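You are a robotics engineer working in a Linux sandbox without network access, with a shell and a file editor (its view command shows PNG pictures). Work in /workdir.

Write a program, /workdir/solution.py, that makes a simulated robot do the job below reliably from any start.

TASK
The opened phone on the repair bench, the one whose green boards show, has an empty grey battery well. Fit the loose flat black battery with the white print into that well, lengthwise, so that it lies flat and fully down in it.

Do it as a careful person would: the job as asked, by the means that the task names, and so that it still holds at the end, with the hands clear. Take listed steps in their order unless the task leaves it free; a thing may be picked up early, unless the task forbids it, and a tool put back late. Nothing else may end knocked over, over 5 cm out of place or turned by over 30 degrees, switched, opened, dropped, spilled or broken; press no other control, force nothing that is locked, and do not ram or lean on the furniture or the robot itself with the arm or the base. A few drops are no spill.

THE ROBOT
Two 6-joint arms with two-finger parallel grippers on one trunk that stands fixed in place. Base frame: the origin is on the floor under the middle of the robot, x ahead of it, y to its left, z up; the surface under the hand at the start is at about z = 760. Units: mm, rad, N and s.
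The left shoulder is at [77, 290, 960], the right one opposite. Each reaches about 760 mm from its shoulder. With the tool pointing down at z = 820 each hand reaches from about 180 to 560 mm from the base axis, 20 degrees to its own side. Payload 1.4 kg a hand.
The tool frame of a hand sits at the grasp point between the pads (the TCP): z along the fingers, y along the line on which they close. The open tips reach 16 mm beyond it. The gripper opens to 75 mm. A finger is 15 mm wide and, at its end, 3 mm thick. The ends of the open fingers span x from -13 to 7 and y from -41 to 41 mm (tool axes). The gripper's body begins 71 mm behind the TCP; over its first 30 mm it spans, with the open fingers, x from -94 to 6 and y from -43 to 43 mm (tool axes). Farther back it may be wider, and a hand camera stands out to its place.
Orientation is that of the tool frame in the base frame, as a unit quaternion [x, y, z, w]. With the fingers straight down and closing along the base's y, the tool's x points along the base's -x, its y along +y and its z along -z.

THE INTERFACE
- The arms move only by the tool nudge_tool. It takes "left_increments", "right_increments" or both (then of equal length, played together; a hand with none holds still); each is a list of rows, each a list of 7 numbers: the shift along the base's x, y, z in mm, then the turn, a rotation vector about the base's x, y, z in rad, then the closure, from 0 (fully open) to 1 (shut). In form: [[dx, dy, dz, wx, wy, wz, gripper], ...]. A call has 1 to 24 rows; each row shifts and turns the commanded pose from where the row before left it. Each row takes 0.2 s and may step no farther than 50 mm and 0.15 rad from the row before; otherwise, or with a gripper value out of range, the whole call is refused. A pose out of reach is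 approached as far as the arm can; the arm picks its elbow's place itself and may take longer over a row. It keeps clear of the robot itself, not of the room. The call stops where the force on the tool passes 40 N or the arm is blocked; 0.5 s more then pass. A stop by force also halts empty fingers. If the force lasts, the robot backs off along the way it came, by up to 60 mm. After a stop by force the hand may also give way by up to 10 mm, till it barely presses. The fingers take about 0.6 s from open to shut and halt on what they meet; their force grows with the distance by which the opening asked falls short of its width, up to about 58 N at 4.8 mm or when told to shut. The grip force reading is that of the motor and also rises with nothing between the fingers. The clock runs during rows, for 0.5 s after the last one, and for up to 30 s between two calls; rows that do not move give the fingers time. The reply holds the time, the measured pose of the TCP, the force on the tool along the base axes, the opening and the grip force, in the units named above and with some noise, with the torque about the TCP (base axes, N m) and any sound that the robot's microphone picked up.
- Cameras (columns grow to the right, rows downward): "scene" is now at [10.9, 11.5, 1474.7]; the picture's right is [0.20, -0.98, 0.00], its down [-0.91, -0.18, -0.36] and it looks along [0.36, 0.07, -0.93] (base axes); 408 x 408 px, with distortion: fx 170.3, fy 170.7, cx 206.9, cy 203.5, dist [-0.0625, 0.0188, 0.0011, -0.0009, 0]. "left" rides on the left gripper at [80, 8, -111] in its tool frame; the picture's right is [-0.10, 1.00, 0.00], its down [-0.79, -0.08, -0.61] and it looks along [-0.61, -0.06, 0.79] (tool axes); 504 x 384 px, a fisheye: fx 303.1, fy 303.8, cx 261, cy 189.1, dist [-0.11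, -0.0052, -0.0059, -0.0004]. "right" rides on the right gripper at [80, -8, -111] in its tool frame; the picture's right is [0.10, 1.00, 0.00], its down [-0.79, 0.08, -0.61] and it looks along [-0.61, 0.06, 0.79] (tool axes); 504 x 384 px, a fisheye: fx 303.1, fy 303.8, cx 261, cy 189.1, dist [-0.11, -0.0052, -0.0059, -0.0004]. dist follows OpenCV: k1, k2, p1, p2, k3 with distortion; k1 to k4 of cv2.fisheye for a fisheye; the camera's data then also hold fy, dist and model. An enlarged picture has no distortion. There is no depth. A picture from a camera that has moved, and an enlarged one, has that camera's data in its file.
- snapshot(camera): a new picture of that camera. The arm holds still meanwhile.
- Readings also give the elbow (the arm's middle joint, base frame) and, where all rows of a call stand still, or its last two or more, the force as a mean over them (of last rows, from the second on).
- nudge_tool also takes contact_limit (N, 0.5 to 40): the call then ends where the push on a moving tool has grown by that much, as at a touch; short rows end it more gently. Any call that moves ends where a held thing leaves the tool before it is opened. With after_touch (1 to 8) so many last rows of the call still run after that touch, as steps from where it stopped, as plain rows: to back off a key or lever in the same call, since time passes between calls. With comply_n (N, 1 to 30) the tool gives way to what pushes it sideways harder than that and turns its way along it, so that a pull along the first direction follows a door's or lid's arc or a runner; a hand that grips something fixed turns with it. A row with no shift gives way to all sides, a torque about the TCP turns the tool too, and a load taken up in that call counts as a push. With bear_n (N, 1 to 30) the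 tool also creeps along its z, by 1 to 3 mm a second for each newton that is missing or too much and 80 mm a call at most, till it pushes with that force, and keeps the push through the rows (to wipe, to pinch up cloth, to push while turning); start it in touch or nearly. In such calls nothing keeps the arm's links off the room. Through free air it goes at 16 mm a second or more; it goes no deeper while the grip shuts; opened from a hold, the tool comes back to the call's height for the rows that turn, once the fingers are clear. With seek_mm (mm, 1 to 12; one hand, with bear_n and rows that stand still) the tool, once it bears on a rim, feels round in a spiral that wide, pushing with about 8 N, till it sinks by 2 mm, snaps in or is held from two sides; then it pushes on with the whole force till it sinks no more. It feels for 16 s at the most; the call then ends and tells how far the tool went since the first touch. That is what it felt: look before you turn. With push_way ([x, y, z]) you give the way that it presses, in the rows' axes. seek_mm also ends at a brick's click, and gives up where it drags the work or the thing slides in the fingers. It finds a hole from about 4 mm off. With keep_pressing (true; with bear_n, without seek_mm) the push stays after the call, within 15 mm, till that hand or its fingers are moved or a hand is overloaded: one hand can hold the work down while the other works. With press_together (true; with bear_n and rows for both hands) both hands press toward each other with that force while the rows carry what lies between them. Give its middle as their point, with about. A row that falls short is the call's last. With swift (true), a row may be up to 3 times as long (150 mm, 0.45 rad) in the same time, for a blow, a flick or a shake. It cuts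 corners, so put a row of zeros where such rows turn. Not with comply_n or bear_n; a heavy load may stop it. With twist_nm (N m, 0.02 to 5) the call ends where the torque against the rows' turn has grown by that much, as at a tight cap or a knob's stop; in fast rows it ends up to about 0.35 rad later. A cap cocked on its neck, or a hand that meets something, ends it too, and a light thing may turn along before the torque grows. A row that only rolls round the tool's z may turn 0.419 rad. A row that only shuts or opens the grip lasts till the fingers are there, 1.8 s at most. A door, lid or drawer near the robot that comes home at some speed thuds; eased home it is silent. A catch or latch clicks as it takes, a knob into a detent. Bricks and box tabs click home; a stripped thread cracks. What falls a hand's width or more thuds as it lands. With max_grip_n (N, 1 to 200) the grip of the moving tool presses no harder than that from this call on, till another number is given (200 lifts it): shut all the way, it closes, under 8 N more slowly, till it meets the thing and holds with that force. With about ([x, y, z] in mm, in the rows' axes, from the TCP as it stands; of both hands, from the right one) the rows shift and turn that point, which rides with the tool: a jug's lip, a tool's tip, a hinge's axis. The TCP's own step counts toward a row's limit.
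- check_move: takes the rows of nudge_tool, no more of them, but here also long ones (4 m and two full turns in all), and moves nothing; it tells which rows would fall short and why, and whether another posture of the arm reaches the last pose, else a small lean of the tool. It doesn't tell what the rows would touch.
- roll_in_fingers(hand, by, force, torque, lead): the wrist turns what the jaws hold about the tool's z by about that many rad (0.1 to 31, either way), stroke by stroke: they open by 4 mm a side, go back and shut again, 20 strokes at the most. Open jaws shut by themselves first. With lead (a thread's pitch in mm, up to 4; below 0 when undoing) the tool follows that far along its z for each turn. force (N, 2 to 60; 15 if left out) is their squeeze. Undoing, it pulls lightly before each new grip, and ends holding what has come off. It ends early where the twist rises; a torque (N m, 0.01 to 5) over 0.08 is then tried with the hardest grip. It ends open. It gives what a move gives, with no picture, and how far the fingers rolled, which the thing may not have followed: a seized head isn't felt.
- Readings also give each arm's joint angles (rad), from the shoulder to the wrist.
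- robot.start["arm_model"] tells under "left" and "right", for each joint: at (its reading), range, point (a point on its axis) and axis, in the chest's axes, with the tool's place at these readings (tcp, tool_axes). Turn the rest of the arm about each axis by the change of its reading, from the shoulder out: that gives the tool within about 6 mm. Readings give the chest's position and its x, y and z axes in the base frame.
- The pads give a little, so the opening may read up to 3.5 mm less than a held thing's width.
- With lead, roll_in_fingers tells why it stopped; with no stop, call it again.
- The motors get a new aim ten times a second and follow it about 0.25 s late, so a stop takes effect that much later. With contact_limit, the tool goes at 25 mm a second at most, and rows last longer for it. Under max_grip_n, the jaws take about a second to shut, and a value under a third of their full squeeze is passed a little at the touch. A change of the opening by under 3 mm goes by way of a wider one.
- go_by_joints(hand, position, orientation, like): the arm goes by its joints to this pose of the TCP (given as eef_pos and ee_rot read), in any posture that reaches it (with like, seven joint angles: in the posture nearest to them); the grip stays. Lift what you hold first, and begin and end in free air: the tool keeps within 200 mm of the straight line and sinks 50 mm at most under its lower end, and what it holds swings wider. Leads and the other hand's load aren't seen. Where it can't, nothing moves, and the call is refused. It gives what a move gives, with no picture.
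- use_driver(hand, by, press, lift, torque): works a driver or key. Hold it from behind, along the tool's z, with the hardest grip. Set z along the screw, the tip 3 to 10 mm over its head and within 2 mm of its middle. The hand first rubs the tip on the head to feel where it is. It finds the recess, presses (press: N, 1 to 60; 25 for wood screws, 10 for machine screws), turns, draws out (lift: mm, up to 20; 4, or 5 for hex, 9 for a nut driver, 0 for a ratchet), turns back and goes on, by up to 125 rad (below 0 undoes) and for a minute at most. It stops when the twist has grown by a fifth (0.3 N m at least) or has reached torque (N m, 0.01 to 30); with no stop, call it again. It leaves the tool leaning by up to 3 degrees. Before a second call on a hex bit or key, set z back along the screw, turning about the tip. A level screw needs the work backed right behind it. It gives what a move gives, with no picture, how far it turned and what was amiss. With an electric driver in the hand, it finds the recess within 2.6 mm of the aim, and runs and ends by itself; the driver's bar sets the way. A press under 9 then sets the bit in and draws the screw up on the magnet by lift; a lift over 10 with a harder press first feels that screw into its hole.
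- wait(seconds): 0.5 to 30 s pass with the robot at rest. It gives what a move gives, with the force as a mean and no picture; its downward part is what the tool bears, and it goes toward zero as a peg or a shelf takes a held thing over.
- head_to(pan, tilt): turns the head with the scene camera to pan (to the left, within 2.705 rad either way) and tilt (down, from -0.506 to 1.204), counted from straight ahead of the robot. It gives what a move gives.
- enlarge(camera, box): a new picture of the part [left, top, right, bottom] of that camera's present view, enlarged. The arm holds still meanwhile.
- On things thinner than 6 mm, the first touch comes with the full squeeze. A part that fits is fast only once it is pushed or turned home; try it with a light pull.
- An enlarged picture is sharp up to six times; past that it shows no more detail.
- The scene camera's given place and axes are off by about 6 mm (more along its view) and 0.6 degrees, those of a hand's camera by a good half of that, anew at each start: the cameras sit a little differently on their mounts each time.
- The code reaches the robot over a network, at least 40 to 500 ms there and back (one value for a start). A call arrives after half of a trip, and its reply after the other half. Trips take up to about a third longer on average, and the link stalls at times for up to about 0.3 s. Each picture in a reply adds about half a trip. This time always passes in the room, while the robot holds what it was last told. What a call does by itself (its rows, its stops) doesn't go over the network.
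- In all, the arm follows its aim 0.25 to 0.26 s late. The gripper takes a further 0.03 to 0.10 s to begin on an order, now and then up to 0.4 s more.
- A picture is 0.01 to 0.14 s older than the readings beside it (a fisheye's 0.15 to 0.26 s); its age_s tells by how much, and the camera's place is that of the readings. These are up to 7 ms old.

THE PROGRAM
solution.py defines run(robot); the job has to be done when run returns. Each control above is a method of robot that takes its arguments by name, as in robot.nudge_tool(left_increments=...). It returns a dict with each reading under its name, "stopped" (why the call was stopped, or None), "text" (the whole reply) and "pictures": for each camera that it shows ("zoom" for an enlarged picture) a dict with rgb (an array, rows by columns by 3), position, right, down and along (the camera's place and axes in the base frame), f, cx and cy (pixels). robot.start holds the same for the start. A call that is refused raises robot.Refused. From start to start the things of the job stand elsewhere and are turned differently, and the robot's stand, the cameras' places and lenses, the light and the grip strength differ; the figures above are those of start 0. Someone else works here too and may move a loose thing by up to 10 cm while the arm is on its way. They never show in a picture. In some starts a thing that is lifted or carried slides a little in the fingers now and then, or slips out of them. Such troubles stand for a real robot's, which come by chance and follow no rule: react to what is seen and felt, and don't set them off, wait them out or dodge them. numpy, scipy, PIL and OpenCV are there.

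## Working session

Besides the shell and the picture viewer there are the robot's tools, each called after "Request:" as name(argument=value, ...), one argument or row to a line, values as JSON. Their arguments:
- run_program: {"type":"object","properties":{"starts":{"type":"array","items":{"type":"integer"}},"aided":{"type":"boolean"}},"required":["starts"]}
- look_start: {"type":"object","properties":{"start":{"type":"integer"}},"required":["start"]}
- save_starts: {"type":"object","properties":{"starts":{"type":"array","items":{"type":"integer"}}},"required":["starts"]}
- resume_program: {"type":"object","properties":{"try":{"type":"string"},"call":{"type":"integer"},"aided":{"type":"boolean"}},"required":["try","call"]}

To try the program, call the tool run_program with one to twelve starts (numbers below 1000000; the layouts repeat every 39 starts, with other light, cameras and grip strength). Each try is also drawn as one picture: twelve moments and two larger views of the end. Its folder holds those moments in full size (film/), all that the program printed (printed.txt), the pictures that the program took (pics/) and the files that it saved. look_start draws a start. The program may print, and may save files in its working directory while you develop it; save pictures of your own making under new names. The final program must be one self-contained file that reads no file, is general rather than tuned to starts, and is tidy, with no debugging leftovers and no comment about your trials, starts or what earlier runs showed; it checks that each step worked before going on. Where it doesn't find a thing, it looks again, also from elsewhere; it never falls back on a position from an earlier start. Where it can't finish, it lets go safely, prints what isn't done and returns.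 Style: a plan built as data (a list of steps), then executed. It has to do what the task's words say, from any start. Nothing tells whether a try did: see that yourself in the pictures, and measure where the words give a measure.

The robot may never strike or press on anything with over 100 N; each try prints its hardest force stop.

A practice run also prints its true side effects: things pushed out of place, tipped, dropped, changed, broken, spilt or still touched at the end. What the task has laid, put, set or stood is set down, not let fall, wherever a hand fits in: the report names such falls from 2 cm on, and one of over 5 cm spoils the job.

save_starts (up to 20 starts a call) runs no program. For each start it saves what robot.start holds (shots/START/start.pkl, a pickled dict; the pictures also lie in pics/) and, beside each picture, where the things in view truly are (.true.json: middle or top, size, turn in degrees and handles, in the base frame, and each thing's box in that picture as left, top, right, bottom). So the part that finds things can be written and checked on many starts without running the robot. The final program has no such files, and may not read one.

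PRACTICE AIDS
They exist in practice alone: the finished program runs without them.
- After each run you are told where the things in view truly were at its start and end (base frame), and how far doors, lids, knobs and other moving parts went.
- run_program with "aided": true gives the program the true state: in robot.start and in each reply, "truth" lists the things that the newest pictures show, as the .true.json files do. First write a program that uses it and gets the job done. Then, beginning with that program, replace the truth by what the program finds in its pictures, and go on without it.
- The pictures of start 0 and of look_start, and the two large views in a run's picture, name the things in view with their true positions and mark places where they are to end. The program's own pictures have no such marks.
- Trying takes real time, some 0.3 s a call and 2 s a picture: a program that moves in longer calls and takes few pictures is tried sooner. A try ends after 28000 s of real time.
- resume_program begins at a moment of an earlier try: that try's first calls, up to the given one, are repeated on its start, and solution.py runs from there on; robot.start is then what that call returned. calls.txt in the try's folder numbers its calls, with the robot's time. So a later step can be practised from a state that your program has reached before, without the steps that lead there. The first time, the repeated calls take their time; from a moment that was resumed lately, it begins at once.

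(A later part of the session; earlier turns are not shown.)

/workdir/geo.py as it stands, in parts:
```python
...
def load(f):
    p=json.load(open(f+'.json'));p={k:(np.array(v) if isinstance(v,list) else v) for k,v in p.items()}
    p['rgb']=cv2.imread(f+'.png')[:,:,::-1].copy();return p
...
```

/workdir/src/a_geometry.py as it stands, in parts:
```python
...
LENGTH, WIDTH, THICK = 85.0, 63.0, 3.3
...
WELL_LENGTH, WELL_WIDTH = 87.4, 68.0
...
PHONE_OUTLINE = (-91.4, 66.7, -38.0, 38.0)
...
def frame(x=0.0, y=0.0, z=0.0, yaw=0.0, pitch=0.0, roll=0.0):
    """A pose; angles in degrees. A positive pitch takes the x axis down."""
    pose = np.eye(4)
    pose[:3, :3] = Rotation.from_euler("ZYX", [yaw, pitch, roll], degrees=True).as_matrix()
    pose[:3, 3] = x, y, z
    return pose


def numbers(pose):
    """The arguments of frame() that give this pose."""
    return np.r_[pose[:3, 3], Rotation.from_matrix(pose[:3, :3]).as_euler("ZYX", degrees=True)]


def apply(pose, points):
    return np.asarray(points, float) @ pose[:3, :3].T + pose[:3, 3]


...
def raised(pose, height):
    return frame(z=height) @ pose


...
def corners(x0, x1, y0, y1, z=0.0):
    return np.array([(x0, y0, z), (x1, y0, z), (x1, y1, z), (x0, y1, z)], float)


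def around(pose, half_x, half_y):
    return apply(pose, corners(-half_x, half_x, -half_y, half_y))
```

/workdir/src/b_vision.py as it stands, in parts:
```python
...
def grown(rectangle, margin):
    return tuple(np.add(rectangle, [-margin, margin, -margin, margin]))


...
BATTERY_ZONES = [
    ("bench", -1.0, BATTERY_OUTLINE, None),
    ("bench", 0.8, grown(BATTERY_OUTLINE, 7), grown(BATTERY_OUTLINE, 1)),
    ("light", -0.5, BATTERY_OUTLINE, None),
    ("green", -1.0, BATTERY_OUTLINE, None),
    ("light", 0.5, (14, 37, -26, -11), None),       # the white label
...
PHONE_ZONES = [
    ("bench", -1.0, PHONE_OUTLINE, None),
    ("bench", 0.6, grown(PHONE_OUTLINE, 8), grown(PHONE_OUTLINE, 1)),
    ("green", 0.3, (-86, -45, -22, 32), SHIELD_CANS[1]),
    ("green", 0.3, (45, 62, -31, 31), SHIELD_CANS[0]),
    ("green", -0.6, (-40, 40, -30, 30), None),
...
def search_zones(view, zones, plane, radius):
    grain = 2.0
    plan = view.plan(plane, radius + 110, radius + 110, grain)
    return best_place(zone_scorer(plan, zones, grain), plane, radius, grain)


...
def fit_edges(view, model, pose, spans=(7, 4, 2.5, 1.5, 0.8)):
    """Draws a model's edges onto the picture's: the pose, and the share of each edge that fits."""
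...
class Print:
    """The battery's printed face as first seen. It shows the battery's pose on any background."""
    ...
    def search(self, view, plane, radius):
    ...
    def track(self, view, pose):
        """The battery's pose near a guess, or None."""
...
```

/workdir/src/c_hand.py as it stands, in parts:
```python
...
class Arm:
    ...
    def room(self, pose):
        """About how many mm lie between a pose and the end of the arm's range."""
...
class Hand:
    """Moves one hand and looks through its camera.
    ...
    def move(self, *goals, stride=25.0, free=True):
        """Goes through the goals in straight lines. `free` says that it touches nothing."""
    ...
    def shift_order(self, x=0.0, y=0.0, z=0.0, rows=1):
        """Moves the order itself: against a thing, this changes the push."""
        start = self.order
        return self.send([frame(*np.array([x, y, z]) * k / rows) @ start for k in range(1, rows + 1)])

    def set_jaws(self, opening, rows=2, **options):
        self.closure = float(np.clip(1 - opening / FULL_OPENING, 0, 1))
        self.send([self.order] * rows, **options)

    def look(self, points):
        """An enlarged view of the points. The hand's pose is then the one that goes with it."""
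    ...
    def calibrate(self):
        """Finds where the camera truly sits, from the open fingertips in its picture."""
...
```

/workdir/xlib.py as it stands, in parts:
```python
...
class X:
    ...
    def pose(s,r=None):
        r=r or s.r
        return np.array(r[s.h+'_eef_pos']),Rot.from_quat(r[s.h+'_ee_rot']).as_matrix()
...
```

```bash
cd /workdir && cat src/c_hand.py src/dbg.py src/x1.py; cat mont.py geo.py
```

```text
# ---------------------------------------------------------------- the arms

class Arm:
    """One arm's joints, as the robot describes them."""

    def __init__(self, start, side):
        model = start["arm_model"][side]
        chest = np.eye(4)
        chest[:3] = np.c_[np.transpose(start["chest axes"]), start["chest position"]]
        limits = np.array(model["range"])
        self.used = limits[:, 1] > limits[:, 0]
        self.home = np.array(model["at"])[self.used]
        self.low, self.high = limits[self.used].T
        self.points = apply(chest, model["point"])[self.used]
        axes = np.array(model["axis"])[self.used] @ chest[:3, :3].T
        self.axes = axes / norm(axes, axis=1)[:, None]
        tool = np.eye(4)
        tool[:3] = np.c_[Rotation.from_matrix(np.transpose(model["tool_axes"])).as_matrix(), model["tcp"]]
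        self.tips = chest @ tool @ TCP_TO_TIPS
        upper, fore = np.diff(self.points[1:4], axis=0)
        self.span = norm(upper) + norm(fore)
        self.straight = self.home[2] - np.arccos(upper @ fore / norm(upper) / norm(fore))
        self.low[2] = self.straight + 0.12

    def forward(self, joints):
        """The fingertips' pose, and how it changes with each joint."""
        chain, points, axes = np.eye(4), [], []
        for point, axis, turn in zip(self.points, self.axes, joints - self.home):
            points.append(apply(chain, point))
            axes.append(chain[:3, :3] @ axis)
            link = stepped(np.eye(4), np.r_[0, 0, 0, axis * turn])
            link[:3, 3] = point - link[:3, :3] @ point
            chain = chain @ link
        pose = chain @ self.tips
        return pose, np.c_[np.cross(axes, pose[:3, 3] - np.array(points)), axes].T

    def solve(self, goal, joints):
        """The joints that come nearest to a pose, and by how many mm they miss it."""
        weights = np.array([1, 1, 1, 150, 150, 150])
        for _ in range(40):
            pose, jacobian = self.forward(joints)
            miss = weights * step_between(pose, goal)
            if norm(miss) < 0.02:
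                break
            slopes = weights[:, None] * jacobian
            free = np.ones(6)
            for _ in range(2):
                change = np.linalg.solve((slopes * free).T @ (slopes * free) + 20 * np.eye(6), free * (miss @ slopes))
                free = free * ~((joints <= self.low) & (change < 0) | (joints >= self.high) & (change > 0))
            joints = np.clip(joints + change / max(1.0, np.abs(change).max() / 0.4), self.low, self.high)
        return joints, norm(miss)

    def bearing(self, pose):
        """The direction, in degrees, in which a pose lies from the arm's foot."""
        x, y = pose[:2, 3] - self.points[0, :2]
        return np.degrees(np.arctan2(y, x))

    def twist(self, pose):
        return wrapped(numbers(pose)[3] - self.bearing(pose))

    def room(self, pose):
        """About how many mm lie between a pose and the end of the arm's range."""
        if abs(self.twist(pose)) > 135:
            return -100.0
        seed = self.home.copy()
        seed[0] += np.radians(self.bearing(pose) - self.bearing(self.tips)) * self.axes[0, 2]
        seed[5] += np.radians(self.twist(pose) - self.twist(self.tips)) * self.axes[5, 2]
        joints, miss = self.solve(pose, np.clip(seed, self.low, self.high))
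        if miss > 0.5:
            return -miss
        stretch = self.span * (1 - np.cos((joints[2] - self.straight) / 2))
        return min(stretch, 150 * np.minimum(joints - self.low, self.high - joints)[[0, 1, 3, 4, 5]].min())

    def way(self, start, goal, stride):
        """Poses on the straight way to a goal, turning the way that the wrist allows."""
        swing = wrapped(self.bearing(goal) - self.bearing(start)) + self.twist(goal) - self.twist(start)
        shift = goal[:3, 3] - start[:3, 3]
        lean = step_between(start, frame(yaw=-swing) @ goal)[3:]
        count = int(max(norm(shift) / stride, (abs(np.radians(swing)) + norm(lean)) / 0.11)) + 1
        return [stepped(stepped(start, np.r_[0, 0, 0, share * lean]), share * np.r_[shift, 0, 0, np.radians(swing)])
                for share in np.arange(1, count + 1) / count]


class Hand:
    """Moves one hand and looks through its camera.

    Each joint rests behind its order, by its friction, on the side that it came from. The
    hand learns these lags as it goes and sends each order that far ahead.
    """

    def __init__(self, robot, side):
        self.robot, self.side = robot, side
        self.arm = Arm(robot.start, side)
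        self.read(robot.start)
        self.order = self.pose
        self.closure = 0.0
        self.lag_up = 1e-3 * np.array([4.0, 10, 5, 5, 4, 6])
        self.lag_down = -self.lag_up
        self.lens = robot.start["pictures"][side]
        self.mount = inv(self.pose) @ View(self.lens).camera
        self.mount_error = None

    def read(self, reply):
        tool = np.eye(4)
        tool[:3] = np.c_[Rotation.from_quat(reply[self.side + "_ee_rot"]).as_matrix(), reply[self.side + "_eef_pos"]]
        self.pose = tool @ TCP_TO_TIPS
        self.joints = self.arm.solve(self.pose, np.array(reply[self.side + "_joint angles"])[self.arm.used])[0]
        self.opening = reply[self.side + "_width"]
        self.force = np.array(reply[self.side + "_wrist_force"])

    def send(self, orders, **options):
        """Runs through ordered poses; False if the robot stopped short."""
        rows = []
        for order in orders:
            step = step_between(self.order @ inv(TCP_TO_TIPS), order @ inv(TCP_TO_TIPS))
            parts = int(max(norm(step[:3]) / 48, norm(step[3:]) / 0.145)) + 1
            rows += [[*map(float, step / parts), float(self.closure)]] * parts
            self.order = order
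        for first in range(0, len(rows), 24):
            reply = self.robot.nudge_tool(**{self.side + "_increments": rows[first:first + 24]}, **options)
            self.read(reply)
            if reply["stopped"] or "out of reach" in reply["text"]:
                self.order = self.pose
                return False
        return True

    def move(self, *goals, stride=25.0, free=True):
        """Goes through the goals in straight lines. `free` says that it touches nothing."""
        start = joints = self.joints
        lag = self.arm.solve(self.order, joints)[0] - joints
        pose, orders, last_change = self.pose, [], np.zeros(6)
        for goal in goals:
            before = joints
            for pose in self.arm.way(pose, goal, stride):
                onward = self.arm.solve(pose, joints)[0]
                lag = np.clip(lag + 3 * (onward - joints), self.lag_down, self.lag_up)
                joints = onward
                orders.append(self.arm.forward(np.clip(joints + lag, self.arm.low - 0.02, self.arm.high - 0.003))[0])
            last_change = joints - before
        done = self.send(orders + orders[-1:])
        if done and free:
            seen = np.clip(joints + lag - self.joints, -0.03, 0.03)
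            steady = (np.abs(self.joints - start) > 0.008) & (stride <= 12)
            up = steady & (last_change > 0) & (lag == self.lag_up)
            down = steady & (last_change < 0) & (lag == self.lag_down)
            self.lag_up = np.where(up, np.maximum(0.5 * (self.lag_up + seen), 0), self.lag_up)
            self.lag_down = np.where(down, np.minimum(0.5 * (self.lag_down + seen), 0), self.lag_down)
        return done

    def shift_order(self, x=0.0, y=0.0, z=0.0, rows=1):
        """Moves the order itself: against a thing, this changes the push."""
        start = self.order
        return self.send([frame(*np.array([x, y, z]) * k / rows) @ start for k in range(1, rows + 1)])

    def set_jaws(self, opening, rows=2, **options):
        self.closure = float(np.clip(1 - opening / FULL_OPENING, 0, 1))
        self.send([self.order] * rows, **options)

    def look(self, points):
        """An enlarged view of the points. The hand's pose is then the one that goes with it."""
        camera = self.pose @ self.mount
        lens = dict(self.lens, position=camera[:3, 3], right=camera[:3, 0], down=camera[:3, 1], along=camera[:3, 2])
        view = enlarged(self.robot, self.side, lens, np.asarray(points))
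        self.pose = view.camera @ inv(self.mount)
        if self.mount_error is not None:
            view.camera[:3, 3] += self.pose[:3, :3] @ self.mount_error
        return view

    def calibrate(self):
        """Finds where the camera truly sits, from the open fingertips in its picture."""
        if self.mount_error is not None:
            return True
        tips = [frame(TIP_CORNER_X, side * (self.opening + TIP_THICK) / 2) for side in (-1, 1)]
        view = self.look(around(self.pose, 14, FULL_OPENING / 2 + 14))
        rays = [fingertip_ray(view, self.pose @ tip) for tip in tips]
        if any(ray is None for ray in rays):
            return False
        across = [np.eye(3) - np.outer(ray, ray) for ray in rays]
        eye = np.linalg.solve(sum(across), sum(a @ (self.pose @ tip)[:3, 3] for a, tip in zip(across, tips)))
        error = self.pose[:3, :3].T @ (eye - view.camera[:3, 3])
        if norm(error) > 11 or any(norm(a @ ((self.pose @ tip)[:3, 3] - eye)) > 0.8 for a, tip in zip(across, tips)):
            return False
        self.mount_error = error
        return True


np.set_printoptions(precision=2,suppress=True,linewidth=200)
_read=Hand.read
def _r(self,reply):
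    extra=[l for l in reply['text'].split('\n') if not l.startswith(('left_','right_','time_s','chest','head pan','left joints','right joints'))]
    if extra or reply['stopped']: print('   !!',reply['time_s'],reply['stopped'],extra)
    _read(self,reply)
Hand.read=_r
import pickle
np.set_printoptions(precision=2,suppress=True,linewidth=200)
def truth(robot):
    return {t['name']:t for t in robot.start['truth']}
def run(robot):
    T=truth(robot);b=T['fitted battery'];w=T['phone battery well']
    L=Hand(robot,'left');H=Hand(robot,'right')
    L.move(frame(260,380,980))
    B=frame(*b['centre'][:2],763.3,b['yaw'])
    opts=[frame(z=-THICK,yaw=f,pitch=-10) for f in(0,180)]
    G=max(opts,key=lambda g:H.arm.room(B@g));flip=frame(yaw=numbers(G)[3])
    pr=None
    def see(radius=0):
        nonlocal B,pr
        v=H.look(around(B,55+radius,45+radius))
        if radius:
            s,p=search_zones(v,BATTERY_ZONES,frame(*B[:3,3]),radius);B,sh=fit_edges(v,battery_edges,p)
        elif pr is None:
            B,sh=fit_edges(v,battery_edges,B);print(sh);pr=Print(v,B)
        else:
            p=pr.track(v,B)
            if p is None: s,p=pr.search(v,B,15);p=pr.track(v,p)
            B=p
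        print('B',numbers(B),'tips in B',numbers(inv(B@flip)@H.pose),'F',H.force,H.opening)
    for h in (70,25):
        H.move(raised(B@G,h),stride=25 if h>50 else 10);print('cal',H.calibrate(),H.mount_error)
        robot.wait(seconds=3);see(110)
    see()
    for h in (8,):
        H.move(raised(B@G,h),stride=6);see()
    H.move(raised(B@G,-3),stride=5,free=False);see()
    H.set_jaws(0,rows=8,max_grip_n=30);see()
    rel=inv(H.pose)@B
    H.move(raised(H.pose,30),stride=10);B=H.pose@rel;see()
    robot.wait(seconds=5);see()
    rel=inv(H.pose)@B
    P=frame(*w['top'][:2],760,135)
    E=frame(LENGTH/2,0,-THICK)
    def goal(W,gap,z,al=12): return W@frame(WELL_LENGTH/2-gap,0,z,pitch=al)@inv(rel@flip@E)
    wf=max([frame(),frame(yaw=180)],key=lambda f:H.arm.room(goal(P@f,5,5)))
    def both(tag,search=False):
        nonlocal B,P,rel
        v=H.look(apply(P,corners(*grown(PHONE_OUTLINE,30 if search else 10))))
        if search: s,P=search_zones(v,PHONE_ZONES,frame(*P[:2,3],765),40);P=P@frame(z=-5);print(s)
        P,sh=fit_edges(v,phone_edges,P)
        B0=H.pose@rel;B=pr.track(v,B0)
        if B is None: s,p=pr.search(v,B0,25);B=pr.track(v,p)
        rel=inv(H.pose)@B
        print(tag,'P',numbers(P),'E',numbers(inv(P@wf)@B@flip@E),'tips',numbers(inv(P@wf)@H.pose)[:3],'inhand',numbers(inv(B@flip)@H.pose),'F',H.force,sh.min().round(1),sh.mean().round(2))
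    H.move(goal(P@wf,5,25));both('a',True)
    for k in range(2):
        H.move(goal(P@wf,5,12),stride=6);both('hover')
    H.move(goal(P@wf,5,5),stride=4);both('low')
    H.move(goal(P@wf,5,0.5),stride=4,free=False);both('floor')
    def slide(dx,dy=0,dz=0):
        H.move(frame(*((P@wf)[:3,:3]@[dx,dy,dz]))@H.pose,stride=2,free=False)
    for k in range(3):
        slide(3);both('slide')
    for k in range(3):
        slide(0,0,-2);both('down')
    H.set_jaws(70,rows=4);both('open')
    H.move(raised(H.pose,20),stride=10);rel=inv(H.pose)@B;both('up')
    print('B in P',numbers(inv(P)@B))
import sys,cv2,numpy as np
out=sys.argv[1];cols=int(sys.argv[2]);sz=int(sys.argv[3]);ims=[]
for f in sys.argv[4:]:
    im=cv2.imread(f);s=sz/max(im.shape[:2]);im=cv2.resize(im,None,fx=s,fy=s,interpolation=cv2.INTER_AREA if s<1 else cv2.INTER_CUBIC)
    cv2.putText(im,f.split('/')[-1][:-4],(3,14),0,0.45,(0,255,255),1)
    ims.append(im)
H=max(i.shape[0] for i in ims);W=max(i.shape[1] for i in ims)
ims=[cv2.copyMakeBorder(i,0,H-i.shape[0],0,W-i.shape[1],0) for i in ims]
while len(ims)%cols: ims.append(np.zeros_like(ims[0]))
cv2.imwrite(out,np.vstack([np.hstack(ims[i:i+cols]) for i in range(0,len(ims),cols)]))
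import numpy as np,cv2,json
from scipy.spatial.transform import Rotation as Rot
np.set_printoptions(precision=2,suppress=True,linewidth=200)
def load(f):
    p=json.load(open(f+'.json'));p={k:(np.array(v) if isinstance(v,list) else v) for k,v in p.items()}
    p['rgb']=cv2.imread(f+'.png')[:,:,::-1].copy();return p
def K(p): return np.array([[p['f'],0,p['cx']],[0,p['f'],p['cy']],[0,0,1]])
def pnp(p,X,uv):
    ok,r,t=cv2.solvePnP(np.array(X,float),np.array(uv,float),K(p),None,flags=cv2.SOLVEPNP_IPPE)
    r,t=cv2.solvePnPRefineLM(np.array(X,float),np.array(uv,float),K(p),None,r,t)
    return Rot.from_rotvec(r.ravel()).as_matrix(),t.ravel()
def proj(p,R,t,X):
    c=np.asarray(X)@R.T+t
    return c[...,:2]/c[...,2:]*p['f']+[p['cx'],p['cy']]
def rect(p,R,t,z,s=8,L=95,W=45):
    xs=np.arange(-L*s,L*s)/s;ys=-np.arange(-W*s,W*s)/s
    X=np.stack([*np.meshgrid(xs,ys),np.full((len(ys),len(xs)),z)],-1)
    uv=proj(p,R,t,X).astype(np.float32)
    return cv2.remap(p['rgb'],uv[...,0],uv[...,1],cv2.INTER_CUBIC)
```

```bash
cd /workdir && cat runs/010_start3/printed.txt; cat runs/010_start3/calls.txt | cut -c1-200; ls runs/010_start3 runs/010_start3/pics runs/010_start3/film; cat shots/3/pics/*scene*.true.json | head -c 3500
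```

```text
cal True [-1.78  1.83  2.62]
B [ 439.59 -142.94  764.02  156.06    0.57   -2.06] tips in B [ 0.07 -5.04 66.75  0.43 -9.32 -1.82] F [-0.6 -1.4  0. ] 74.8
cal True [-1.78  1.83  2.62]
B [ 438.09 -143.29  763.84  156.06    0.73   -2.12] tips in B [ 1.36  1.28 21.72 -0.13 -9.88 -0.26] F [ 0.9 -0.4  1.4] 74.8
[1. 1. 1. 1.]
B [ 438.11 -143.17  764.13  156.12    0.9    -2.39] tips in B [ 1.31  1.18 21.19 -0.14 -9.69 -0.56] F [ 0.9 -0.4  1.4] 74.8
B [ 437.69 -144.34  764.37  156.1     0.93   -2.38] tips in B [-0.14  1.87  4.13  0.   -9.85  0.21] F [0.  0.7 1.6] 74.8
B [ 438.2  -146.35  764.21  155.87    1.     -2.3 ] tips in B [-0.18  1.41 -1.99  0.23 -9.88  0.28] F [-0.2  0.5  4.6] 74.8
B [ 438.33 -144.24  764.24  156.64    1.06   -2.32] tips in B [ 0.45  0.02 -2.03 -0.44 -9.99  0.31] F [-0.8  0.   3.5] 62.2
B [ 436.18 -144.73  791.1   156.4     0.56   -1.96] tips in B [ 0.44  0.02 -2.03 -0.44 -9.99  0.29] F [ 1.2  0.9 -2.9] 62.2
B [ 436.5  -144.71  791.5   156.4     0.62   -2.  ] tips in B [ 0.44  0.02 -2.02 -0.44 -9.98  0.3 ] F [ 1.2  0.9 -2.9] 62.2
1.0815091133117676
a P [368.86  76.94 763.64 134.95  -1.23  -2.36] E [47.28 -5.47 21.95 -0.15 10.62 -2.24] tips [ 6.22 -5.27 30.94] inhand [  0.48   0.04  -2.03  -0.45 -10.01   0.28] F [-5.3 -6.  -0.9] 0.0 0.71
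hover P [369.22  76.92 764.45 135.01  -1.24  -2.62] E [36.13 -1.46  9.83 -0.09 11.9  -0.49] tips [-4.74 -1.35 19.73] inhand [  0.46   0.04  -2.03  -0.45 -10.     0.3 ] F [ 4.3  3.5 -1.7] 0.7 0.94
hover P [371.41  74.85 764.81 134.8   -1.23  -2.66] E [36.15 -1.8   8.78  0.06 11.88 -0.16] tips [-4.74 -1.79 18.7 ] inhand [ 0.45  0.05 -2.02 -0.45 -9.99  0.3 ] F [ 3.4  2.9 -1.6] 0.7 0.94
low P [371.16  75.64 763.96 134.83  -1.26  -2.71] E [39.18  2.59  7.69  0.04 11.9   0.84] tips [-1.7   2.61 17.58] inhand [ 0.45  0.06 -2.05 -0.44 -9.99  0.3 ] F [ 0.5  1.5 -0.1] 0.5 0.91
floor P [369.3   76.22 763.76 135.04  -1.25  -2.58] E [39.11  1.46  2.61  0.13 11.9   0.7 ] tips [-1.75  1.41 12.54] inhand [ 0.47  0.06 -2.01 -0.44 -9.95  0.3 ] F [-1.6 -1.8  1.5] 0.5 0.93
slide P [370.72  74.94 763.68 134.83  -1.26  -2.53] E [39.01  1.42  2.62  0.38 11.94  0.75] tips [-1.83  1.18 12.54] inhand [ 0.48  0.05 -2.04 -0.46 -9.93  0.29] F [1.8 2.1 2.5] 0.5 0.93
slide P [370.97  74.77 764.23 134.83  -1.22  -2.58] E [39.17  1.31  2.65  0.31 12.16  0.79] tips [-1.63  1.12 12.75] inhand [ 0.48  0.05 -2.03 -0.45 -9.89  0.29] F [4.  4.2 2. ] 0.5 0.93
slide P [371.15  74.72 764.32 134.83  -1.19  -2.56] E [39.47  1.17  2.9   0.31 12.42  1.23] tips [-1.29  0.97 13.18] inhand [ 0.48  0.05 -2.03 -0.45 -9.87  0.29] F [ 1.8  3.2 -0.2] 0.5 0.93
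down P [370.98  75.07 764.11 134.83  -1.23  -2.57] E [39.56  1.11  2.93  0.32 11.26  1.42] tips [-1.42  0.9  12.38] inhand [ 0.46  0.05 -2.03 -0.48 -8.61  0.3 ] F [3.7 3.7 1.4] 0.5 0.93
down P [370.51  75.4  763.85 134.87  -1.21  -2.55] E [39.62  1.06  2.92  0.31 11.09  1.42] tips [-1.41  0.87 12.25] inhand [ 0.45  0.07 -2.04 -0.47 -8.43  0.3 ] F [2.2 2.6 2.4] 0.6 0.93
down P [369.83  75.87 763.8  134.98  -1.2   -2.54] E [39.64  1.01  2.93  0.31 10.88  1.44] tips [-1.41  0.79 12.1 ] inhand [ 0.45  0.04 -2.05 -0.48 -8.21  0.29] F [2.6 1.9 2.5] 0.6 0.93
open P [369.58  75.78 764.19 134.97  -1.21  -2.5 ] E [39.98  0.87  2.3   0.19  2.92  0.18] tips [-1.48 -1.42  9.2 ] inhand [ 0.73 -2.13  1.48 -0.58 -0.23  1.21] F [-1.5 -1.   0.8] 0.8 0.95
up P [369.78  76.78 765.02 135.    -1.2   -2.44] E [39.98  0.89  2.35  0.21  2.96  0.26] tips [-1.46 -2.65 28.13] inhand [-0.23 -3.27 20.32 -0.58 -0.27  1.15] F [-1.2 -1.4 -1.9] 0.8 0.98
B in P [ 2.29 -0.72  7.84  0.21 -2.96 -0.26]
1 3.2 s nudge_tool
2 7.6 s nudge_tool
3 7.6 s enlarge
4 11.3 s wait
5 11.3 s enlarge
6 16.0 s nudge_tool
7 19.6 s wait
8 19.7 s enlarge
9 22.6 s enlarge
10 24.1 s nudge_tool
11 24.2 s enlarge
12 26.2 s nudge_tool
13 26.3 s enlarge
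14 29.9 s nudge_tool
15 29.9 s enlarge
16 32.2 s nudge_tool
17 32.5 s enlarge
18 38.7 s wait
19 38.8 s enlarge
20 42.1 s nudge_tool
21 42.1 s enlarge
22 46.9 s nudge_tool
23 47.0 s enlarge
24 48.7 s nudge_tool
25 48.8 s enlarge
26 50.7 s nudge_tool
27 50.8 s enlarge
28 52.7 s nudge_tool
29 52.8 s enlarge
30 54.8 s nudge_tool
31 54.9 s enlarge
32 56.9 s nudge_tool
33 56.9 s enlarge
34 58.8 s nudge_tool
35 58.9 s enlarge
36 61.0 s nudge_tool
37 61.0 s enlarge
38 62.7 s nudge_tool
39 62.8 s enlarge
40 65.0 s nudge_tool
41 65.1 s enlarge
42 67.5 s nudge_tool
43 67.6 s enlarge
44 69.8 s nudge_tool
45 69.9 s enlarge
runs/010_start3:
calls.txt
film
film.png
pics
printed.txt
solution.py

runs/010_start3/film:
00_0s.png
01_8s.png
02_16s.png
03_23s.png
04_30s.png
05_39s.png
06_39s.png
07_47s.png
08_53s.png
09_59s.png
10_65s.png
11_70s.png

runs/010_start3/pics:
000_left.json
000_left.png
000_right.json
000_right.png
000_scene.json
000_scene.png
004_zoom.json
004_zoom.png
006_zoom.json
006_zoom.png
010_zoom.json
010_zoom.png
011_zoom.json
011_zoom.png
014_zoom.json
014_zoom.png
016_zoom.json
016_zoom.png
019_zoom.json
019_zoom.png
021_zoom.json
021_zoom.png
024_zoom.json
024_zoom.png
026_zoom.json
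026_zoom.png
029_zoom.json
029_zoom.png
031_zoom.json
031_zoom.png
033_zoom.json
033_zoom.png
036_zoom.json
036_zoom.png
038_zoom.json
038_zoom.png
040_zoom.json
040_zoom.png
043_zoom.json
043_zoom.png
045_zoom.json
045_zoom.png
047_zoom.json
047_zoom.png
050_zoom.json
050_zoom.png
052_zoom.json
052_zoom.png
054_zoom.json
054_zoom.png
{"time_s": 0.0, "things": [{"name": "fitted battery", "centre": [437.0, -150.0, 762.0], "size": [85.0, 63.0, 3.0], "yaw": 156.0, "tilt": 0, "foot_top_z": [760.0, 763.0], "box": [217, 203, 237, 223]}, {"name": "phone battery well", "top": [373.0, 65.0, 762.0], "size": [87.0, 68.0], "yaw": 135.0}, {"name": "opened phone", "centre": [382.0, 57.0, 763.0], "size": [158.0, 76.0, 7.0], "yaw": 135.0, "tilt": 0, "foot_top_z": [760.0, 767.0], "box": [158, 212, 198, 251]}, {"name": "steel parts dish", "centre": [481.0, 163.0, 768.0], "size": [84.0, 82.0, 17.0], "yaw": 135.0, "tilt": 0, "foot_top_z": [760.0, 777.0], "box": [144, 209, 162, 220]}, {"name": "flux tin lid", "centre": [343.0, 315.0, 776.0], "size": [61.0, 61.0, 8.0], "yaw": 135.0, "tilt": 0, "foot_top_z": [772.0, 780.0], "box": [102, 238, 119, 254]}, {"name": "flux tin", "centre": [343.0, 315.0, 768.0], "size": [54.0, 54.0, 17.0], "yaw": 135.0, "tilt": 0, "foot_top_z": [760.0, 777.0]}, {"name": "nylon spudger", "centre": [429.0, 316.0, 762.0], "size": [150.0, 6.0, 4.0], "yaw": 137.0, "tilt": 0, "foot_top_z": [760.0, 764.0], "box": [98, 217, 125, 243]}, {"name": "straight tweezers leg", "centre": [537.0, 208.0, 764.0], "moves": "turns", "axis": [-0.73, -0.68, 0.0], "pivot": [569.0, 173.0, 761.0], "now": -0.0, "shut_open": [0.0, 2.0]}, {"name": "straight tweezers", "centre": [529.0, 216.0, 761.0], "size": [118.0, 10.0, 1.0], "yaw": 133.0, "tilt": 0, "foot_top_z": [760.0, 761.0]}, {"name": "SIM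 card tray", "centre": [509.0, 296.0, 764.0], "size": [31.0, 15.0, 2.0], "yaw": 136.0, "tilt": 0, "foot_top_z": [763.0, 765.0]}, {"name": "yellow screen cloth", "centre": [582.0, 70.0, 761.0], "corners": [[492.0, 65.0, 761.0], [590.0, -18.0, 761.0], [676.0, 76.0, 761.0], [578.0, 159.0, 762.0]], "top_z": 763.0, "box": [162, 175, 192, 208]}, {"name": "opening pick", "centre": [449.0, 363.0, 763.0], "size": [20.0, 23.0, 1.0], "yaw": -175.0, "tilt": 0, "foot_top_z": [763.0, 764.0]}, {"name": "SIM card tray", "centre": [532.0, 307.0, 764.0], "size": [31.0, 15.0, 2.0], "yaw": 138.0, "tilt": 0, "foot_top_z": [763.0, 765.0]}, {"name": "opening pick", "centre": [495.0, 367.0, 763.0], "size": [20.0, 23.0, 1.0], "yaw": 135.0, "tilt": 0, "foot_top_z": [763.0, 764.0]}, {"name": "speaker module", "centre": [394.0, 415.0, 765.0], "size": [16.0, 12.0, 3.0], "yaw": 125.0, "tilt": 0, "foot_top_z": [763.0, 766.0]}, {"name": "SIM card tray", "centre": [551.0, 321.0, 764.0], "size": [31.0, 15.0, 2.0], "yaw": 124.0, "tilt": 0, "foot_top_z": [763.0, 765.0]}]}
```

```bash
cd /workdir && python mont.py v/m.png 3 504 runs/010_start3/pics/{019,026,036,050,052,054}_zoom.png
```

```text
(no output)
```

View /workdir/v/m.png

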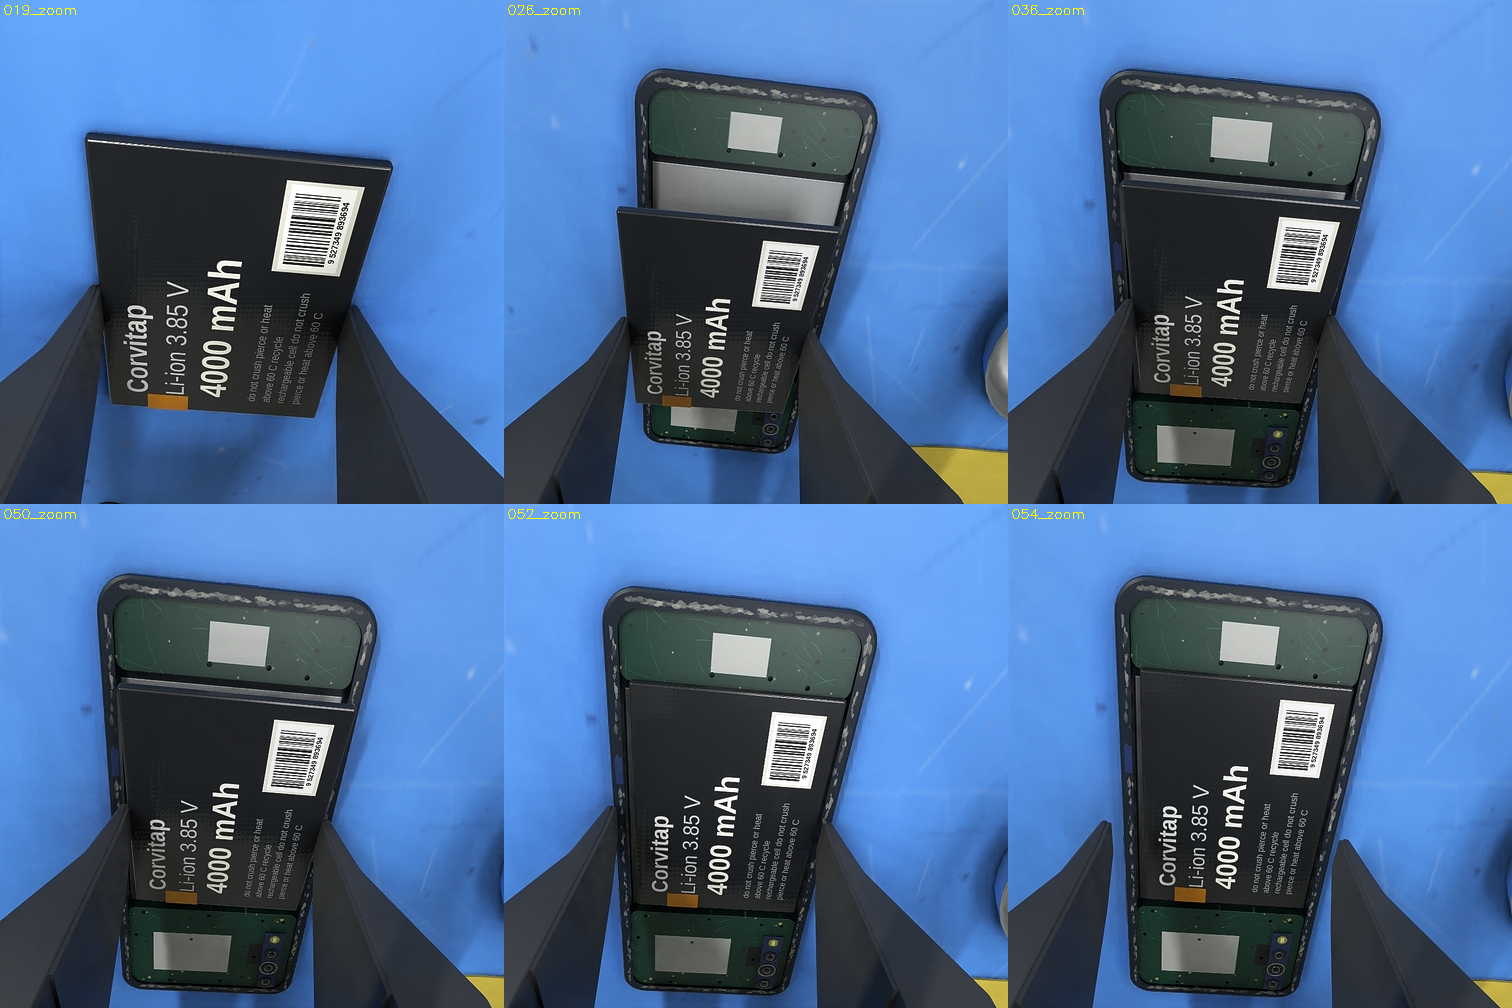

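View /workdir/start0/pics/000_scene.png

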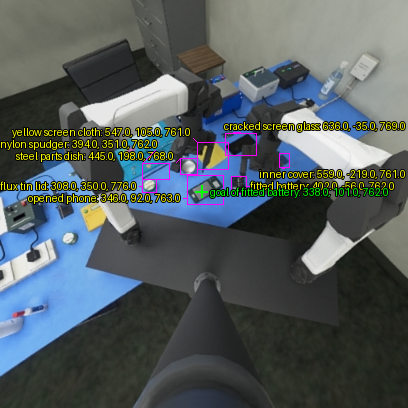

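```bash
cd /workdir && cat > src/x2.py <<'EOF'
def truth(robot):
    return {t['name']:t for t in robot.start['truth']}
def run(robot):
    T=truth(robot);b=T['fitted battery'];w=T['phone battery well']
    L=Hand(robot,'left');H=Hand(robot,'right')
    L.move(frame(260,380,980))
    B=frame(*b['centre'][:2],763.3,b['yaw'])
    opts=[frame(z=-THICK,yaw=f,pitch=-10) for f in(0,180)]
    G=max(opts,key=lambda g:H.arm.room(B@g));flip=frame(yaw=numbers(G)[3])
    pr=None
    def see(radius=0):
        nonlocal B,pr
        v=H.look(around(B,55+radius,45+radius))
        if radius:
            s,p=search_zones(v,BATTERY_ZONES,frame(*B[:3,3]),radius);B,sh=fit_edges(v,battery_edges,p)
        elif pr is None:
            B,sh=fit_edges(v,battery_edges,B);print(sh);pr=Print(v,B)
        else:
            p=pr.track(v,B)
            if p is None: s,p=pr.search(v,B,15);p=pr.track(v,p)
            B=p
        print('B',numbers(B),'tips in B',numbers(inv(B@flip)@H.pose),'F',H.force,H.opening)
    for h in (70,25):
        H.move(raised(B@G,h),stride=25 if h>50 else 10);print('cal',H.calibrate(),H.mount_error)
        robot.wait(seconds=3);see(110)
    see()
    for h in (8,):
        H.move(raised(B@G,h),stride=6);see()
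    H.move(raised(B@G,-3),stride=5,free=False);see()
    H.set_jaws(0,rows=8,max_grip_n=30);see()
    rel=inv(H.pose)@B
    H.move(raised(H.pose,30),stride=10);B=H.pose@rel;see()
    rel=inv(H.pose)@B
    P=frame(*w['top'][:2],760,135)
    E=frame(LENGTH/2,0,-THICK)
    def goal(W,gap,z,al=11): return W@frame(WELL_LENGTH/2-gap,0,z,pitch=al)@inv(rel@flip@E)
    wf=max([frame(),frame(yaw=180)],key=lambda f:H.arm.room(goal(P@f,5,5)))
    held=True
    def both(tag,search=False):
        nonlocal B,P,rel
        v=H.look(apply(P,corners(*grown(PHONE_OUTLINE,30 if search else 10))))
        if search: s,P=search_zones(v,PHONE_ZONES,frame(*P[:2,3],765),40);P=P@frame(z=-5);print(s)
        inP=inv(P)@B
        P,sh=fit_edges(v,phone_edges,P)
        B0=H.pose@rel if held else P@inP;B=pr.track(v,B0)
        if B is None: s,p=pr.search(v,B0,25);B=pr.track(v,p)
        if B is None: B=B0;print('LOST')
        rel=inv(H.pose)@B
        e=numbers(inv(P@wf)@B@flip@E)
        print(tag,'P',numbers(P)[:4],'E',e,'tips',numbers(inv(P@wf)@H.pose)[:3],'inhand',numbers(inv(B@flip)@H.pose),'F',(P@wf)[:3,:3].T@H.force,'lead',(P@wf)[:3,:3].T@(H.order-H.pose)[:3,3],sh.min().round(1),sh.mean().round(2))
        return e
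    H.move(goal(P@wf,6,25));both('a',True)
    for k in range(3):
        H.move(goal(P@wf,6,10),stride=6);e=both('hover')
        if abs(e[1])<1.5 and e[0]<41: break
    H.move(goal(P@wf,6,1.0),stride=4,free=False);e=both('floor')
    def slide(dx,dy=0,dz=0):
        H.shift_order(*((P@wf)[:3,:3]@[dx,dy,dz]),rows=3)
    for k in range(4):
        if e[2]<3.2: break
        slide(0,0,-2.5);e=both('down')
    MODE=b['centre'][0]<440
    if not MODE:
      for k in range(8):
        slide(3,-0.5*e[1],-1.5 if e[2]>3.2 else 0);e=both('slide')
        if e[0]>42.6: break
      slide(2);both('slide+')
    held=False
    H.set_jaws(70,rows=4);both('open')
    H.move(raised(H.pose,15),stride=10);both('up')
    print('B in P',numbers(inv(P)@B))
    H.set_jaws(40,rows=4)
    H.move(B@flip@frame(z=6),stride=6);both('over')
    H.move(B@flip@frame(z=-3),stride=4,free=False);both('press')
    for k in range(2):
        slide(0,0,-3);both('press')
    for k in range(6):
        slide(3);both('drag')
    H.move(raised(H.pose,25),stride=10);both('up')
    H.set_jaws(75);both('up')
    print('B in P',numbers(inv(P)@B))
EOF
cat src/a_geometry.py src/b_vision.py src/c_hand.py src/dbg.py src/x2.py > solution.py
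python - <<'EOF'
import json,glob
for s in range(39):
    t=json.load(open(glob.glob(f'/workdir/shots/{s}/pics/*scene*.true.json')[0]))['things']
    d={x['name']:x for x in t}
    b=d.get('fitted battery');w=d.get('phone battery well')
    print(s,b and (b['centre'][:2],b['yaw']),w and w['top'][:2])
EOF
```

```text
0 ([402.0, -56.0], -167.0) [338.0, 101.0]
1 ([510.0, -70.0], -27.0) [373.0, 136.0]
2 ([537.0, -100.0], 138.0) [373.0, 65.0]
3 ([437.0, -150.0], 156.0) [373.0, 65.0]
4 ([474.0, -37.0], 44.0) [409.0, 101.0]
5 ([518.0, -13.0], 9.0) [409.0, 101.0]
6 ([448.0, -113.0], 87.0) [373.0, 65.0]
7 ([517.0, -77.0], -96.0) [373.0, 136.0]
8 ([438.0, -180.0], 45.0) [373.0, 65.0]
9 ([417.0, -51.0], -56.0) [338.0, 101.0]
10 ([450.0, -166.0], 56.0) [338.0, 101.0]
11 ([484.0, -52.0], 118.0) [409.0, 101.0]
12 ([526.0, -96.0], -144.0) [409.0, 101.0]
13 ([608.0, -100.0], -47.0) [444.0, 65.0]
14 ([476.0, -107.0], 97.0) [373.0, 65.0]
15 ([461.0, -107.0], 7.0) [409.0, 101.0]
16 ([453.0, -156.0], 174.0) [373.0, 65.0]
17 ([487.0, -69.0], 71.0) [338.0, 101.0]
18 ([566.0, -97.0], -36.0) [338.0, 101.0]
19 ([542.0, -146.0], -135.0) [409.0, 101.0]
20 ([432.0, -127.0], 60.0) [409.0, 101.0]
21 ([409.0, -98.0], 4.0) [338.0, 101.0]
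22 ([485.0, -54.0], 144.0) [373.0, 65.0]
23 ([481.0, -86.0], 16.0) [373.0, 65.0]
24 ([445.0, -115.0], 148.0) [373.0, 65.0]
25 ([524.0, -69.0], -11.0) [373.0, 65.0]
26 ([467.0, -100.0], 25.0) [338.0, 101.0]
27 ([512.0, -156.0], -49.0) [373.0, 65.0]
28 ([556.0, -169.0], -110.0) [409.0, 30.0]
29 ([513.0, -148.0], -51.0) [373.0, 65.0]
30 ([518.0, -104.0], -14.0) [409.0, 30.0]
31 ([440.0, -106.0], 81.0) [373.0, 65.0]
32 ([543.0, -133.0], -109.0) [373.0, 65.0]
33 ([465.0, -107.0], -175.0) [373.0, 65.0]
34 ([467.0, -180.0], -144.0) [409.0, 30.0]
35 ([511.0, -126.0], 51.0) [373.0, 65.0]
36 ([441.0, -105.0], 166.0) [338.0, 101.0]
37 ([473.0, -46.0], -158.0) [373.0, 65.0]
38 ([527.0, -166.0], -62.0) [409.0, 30.0]
```

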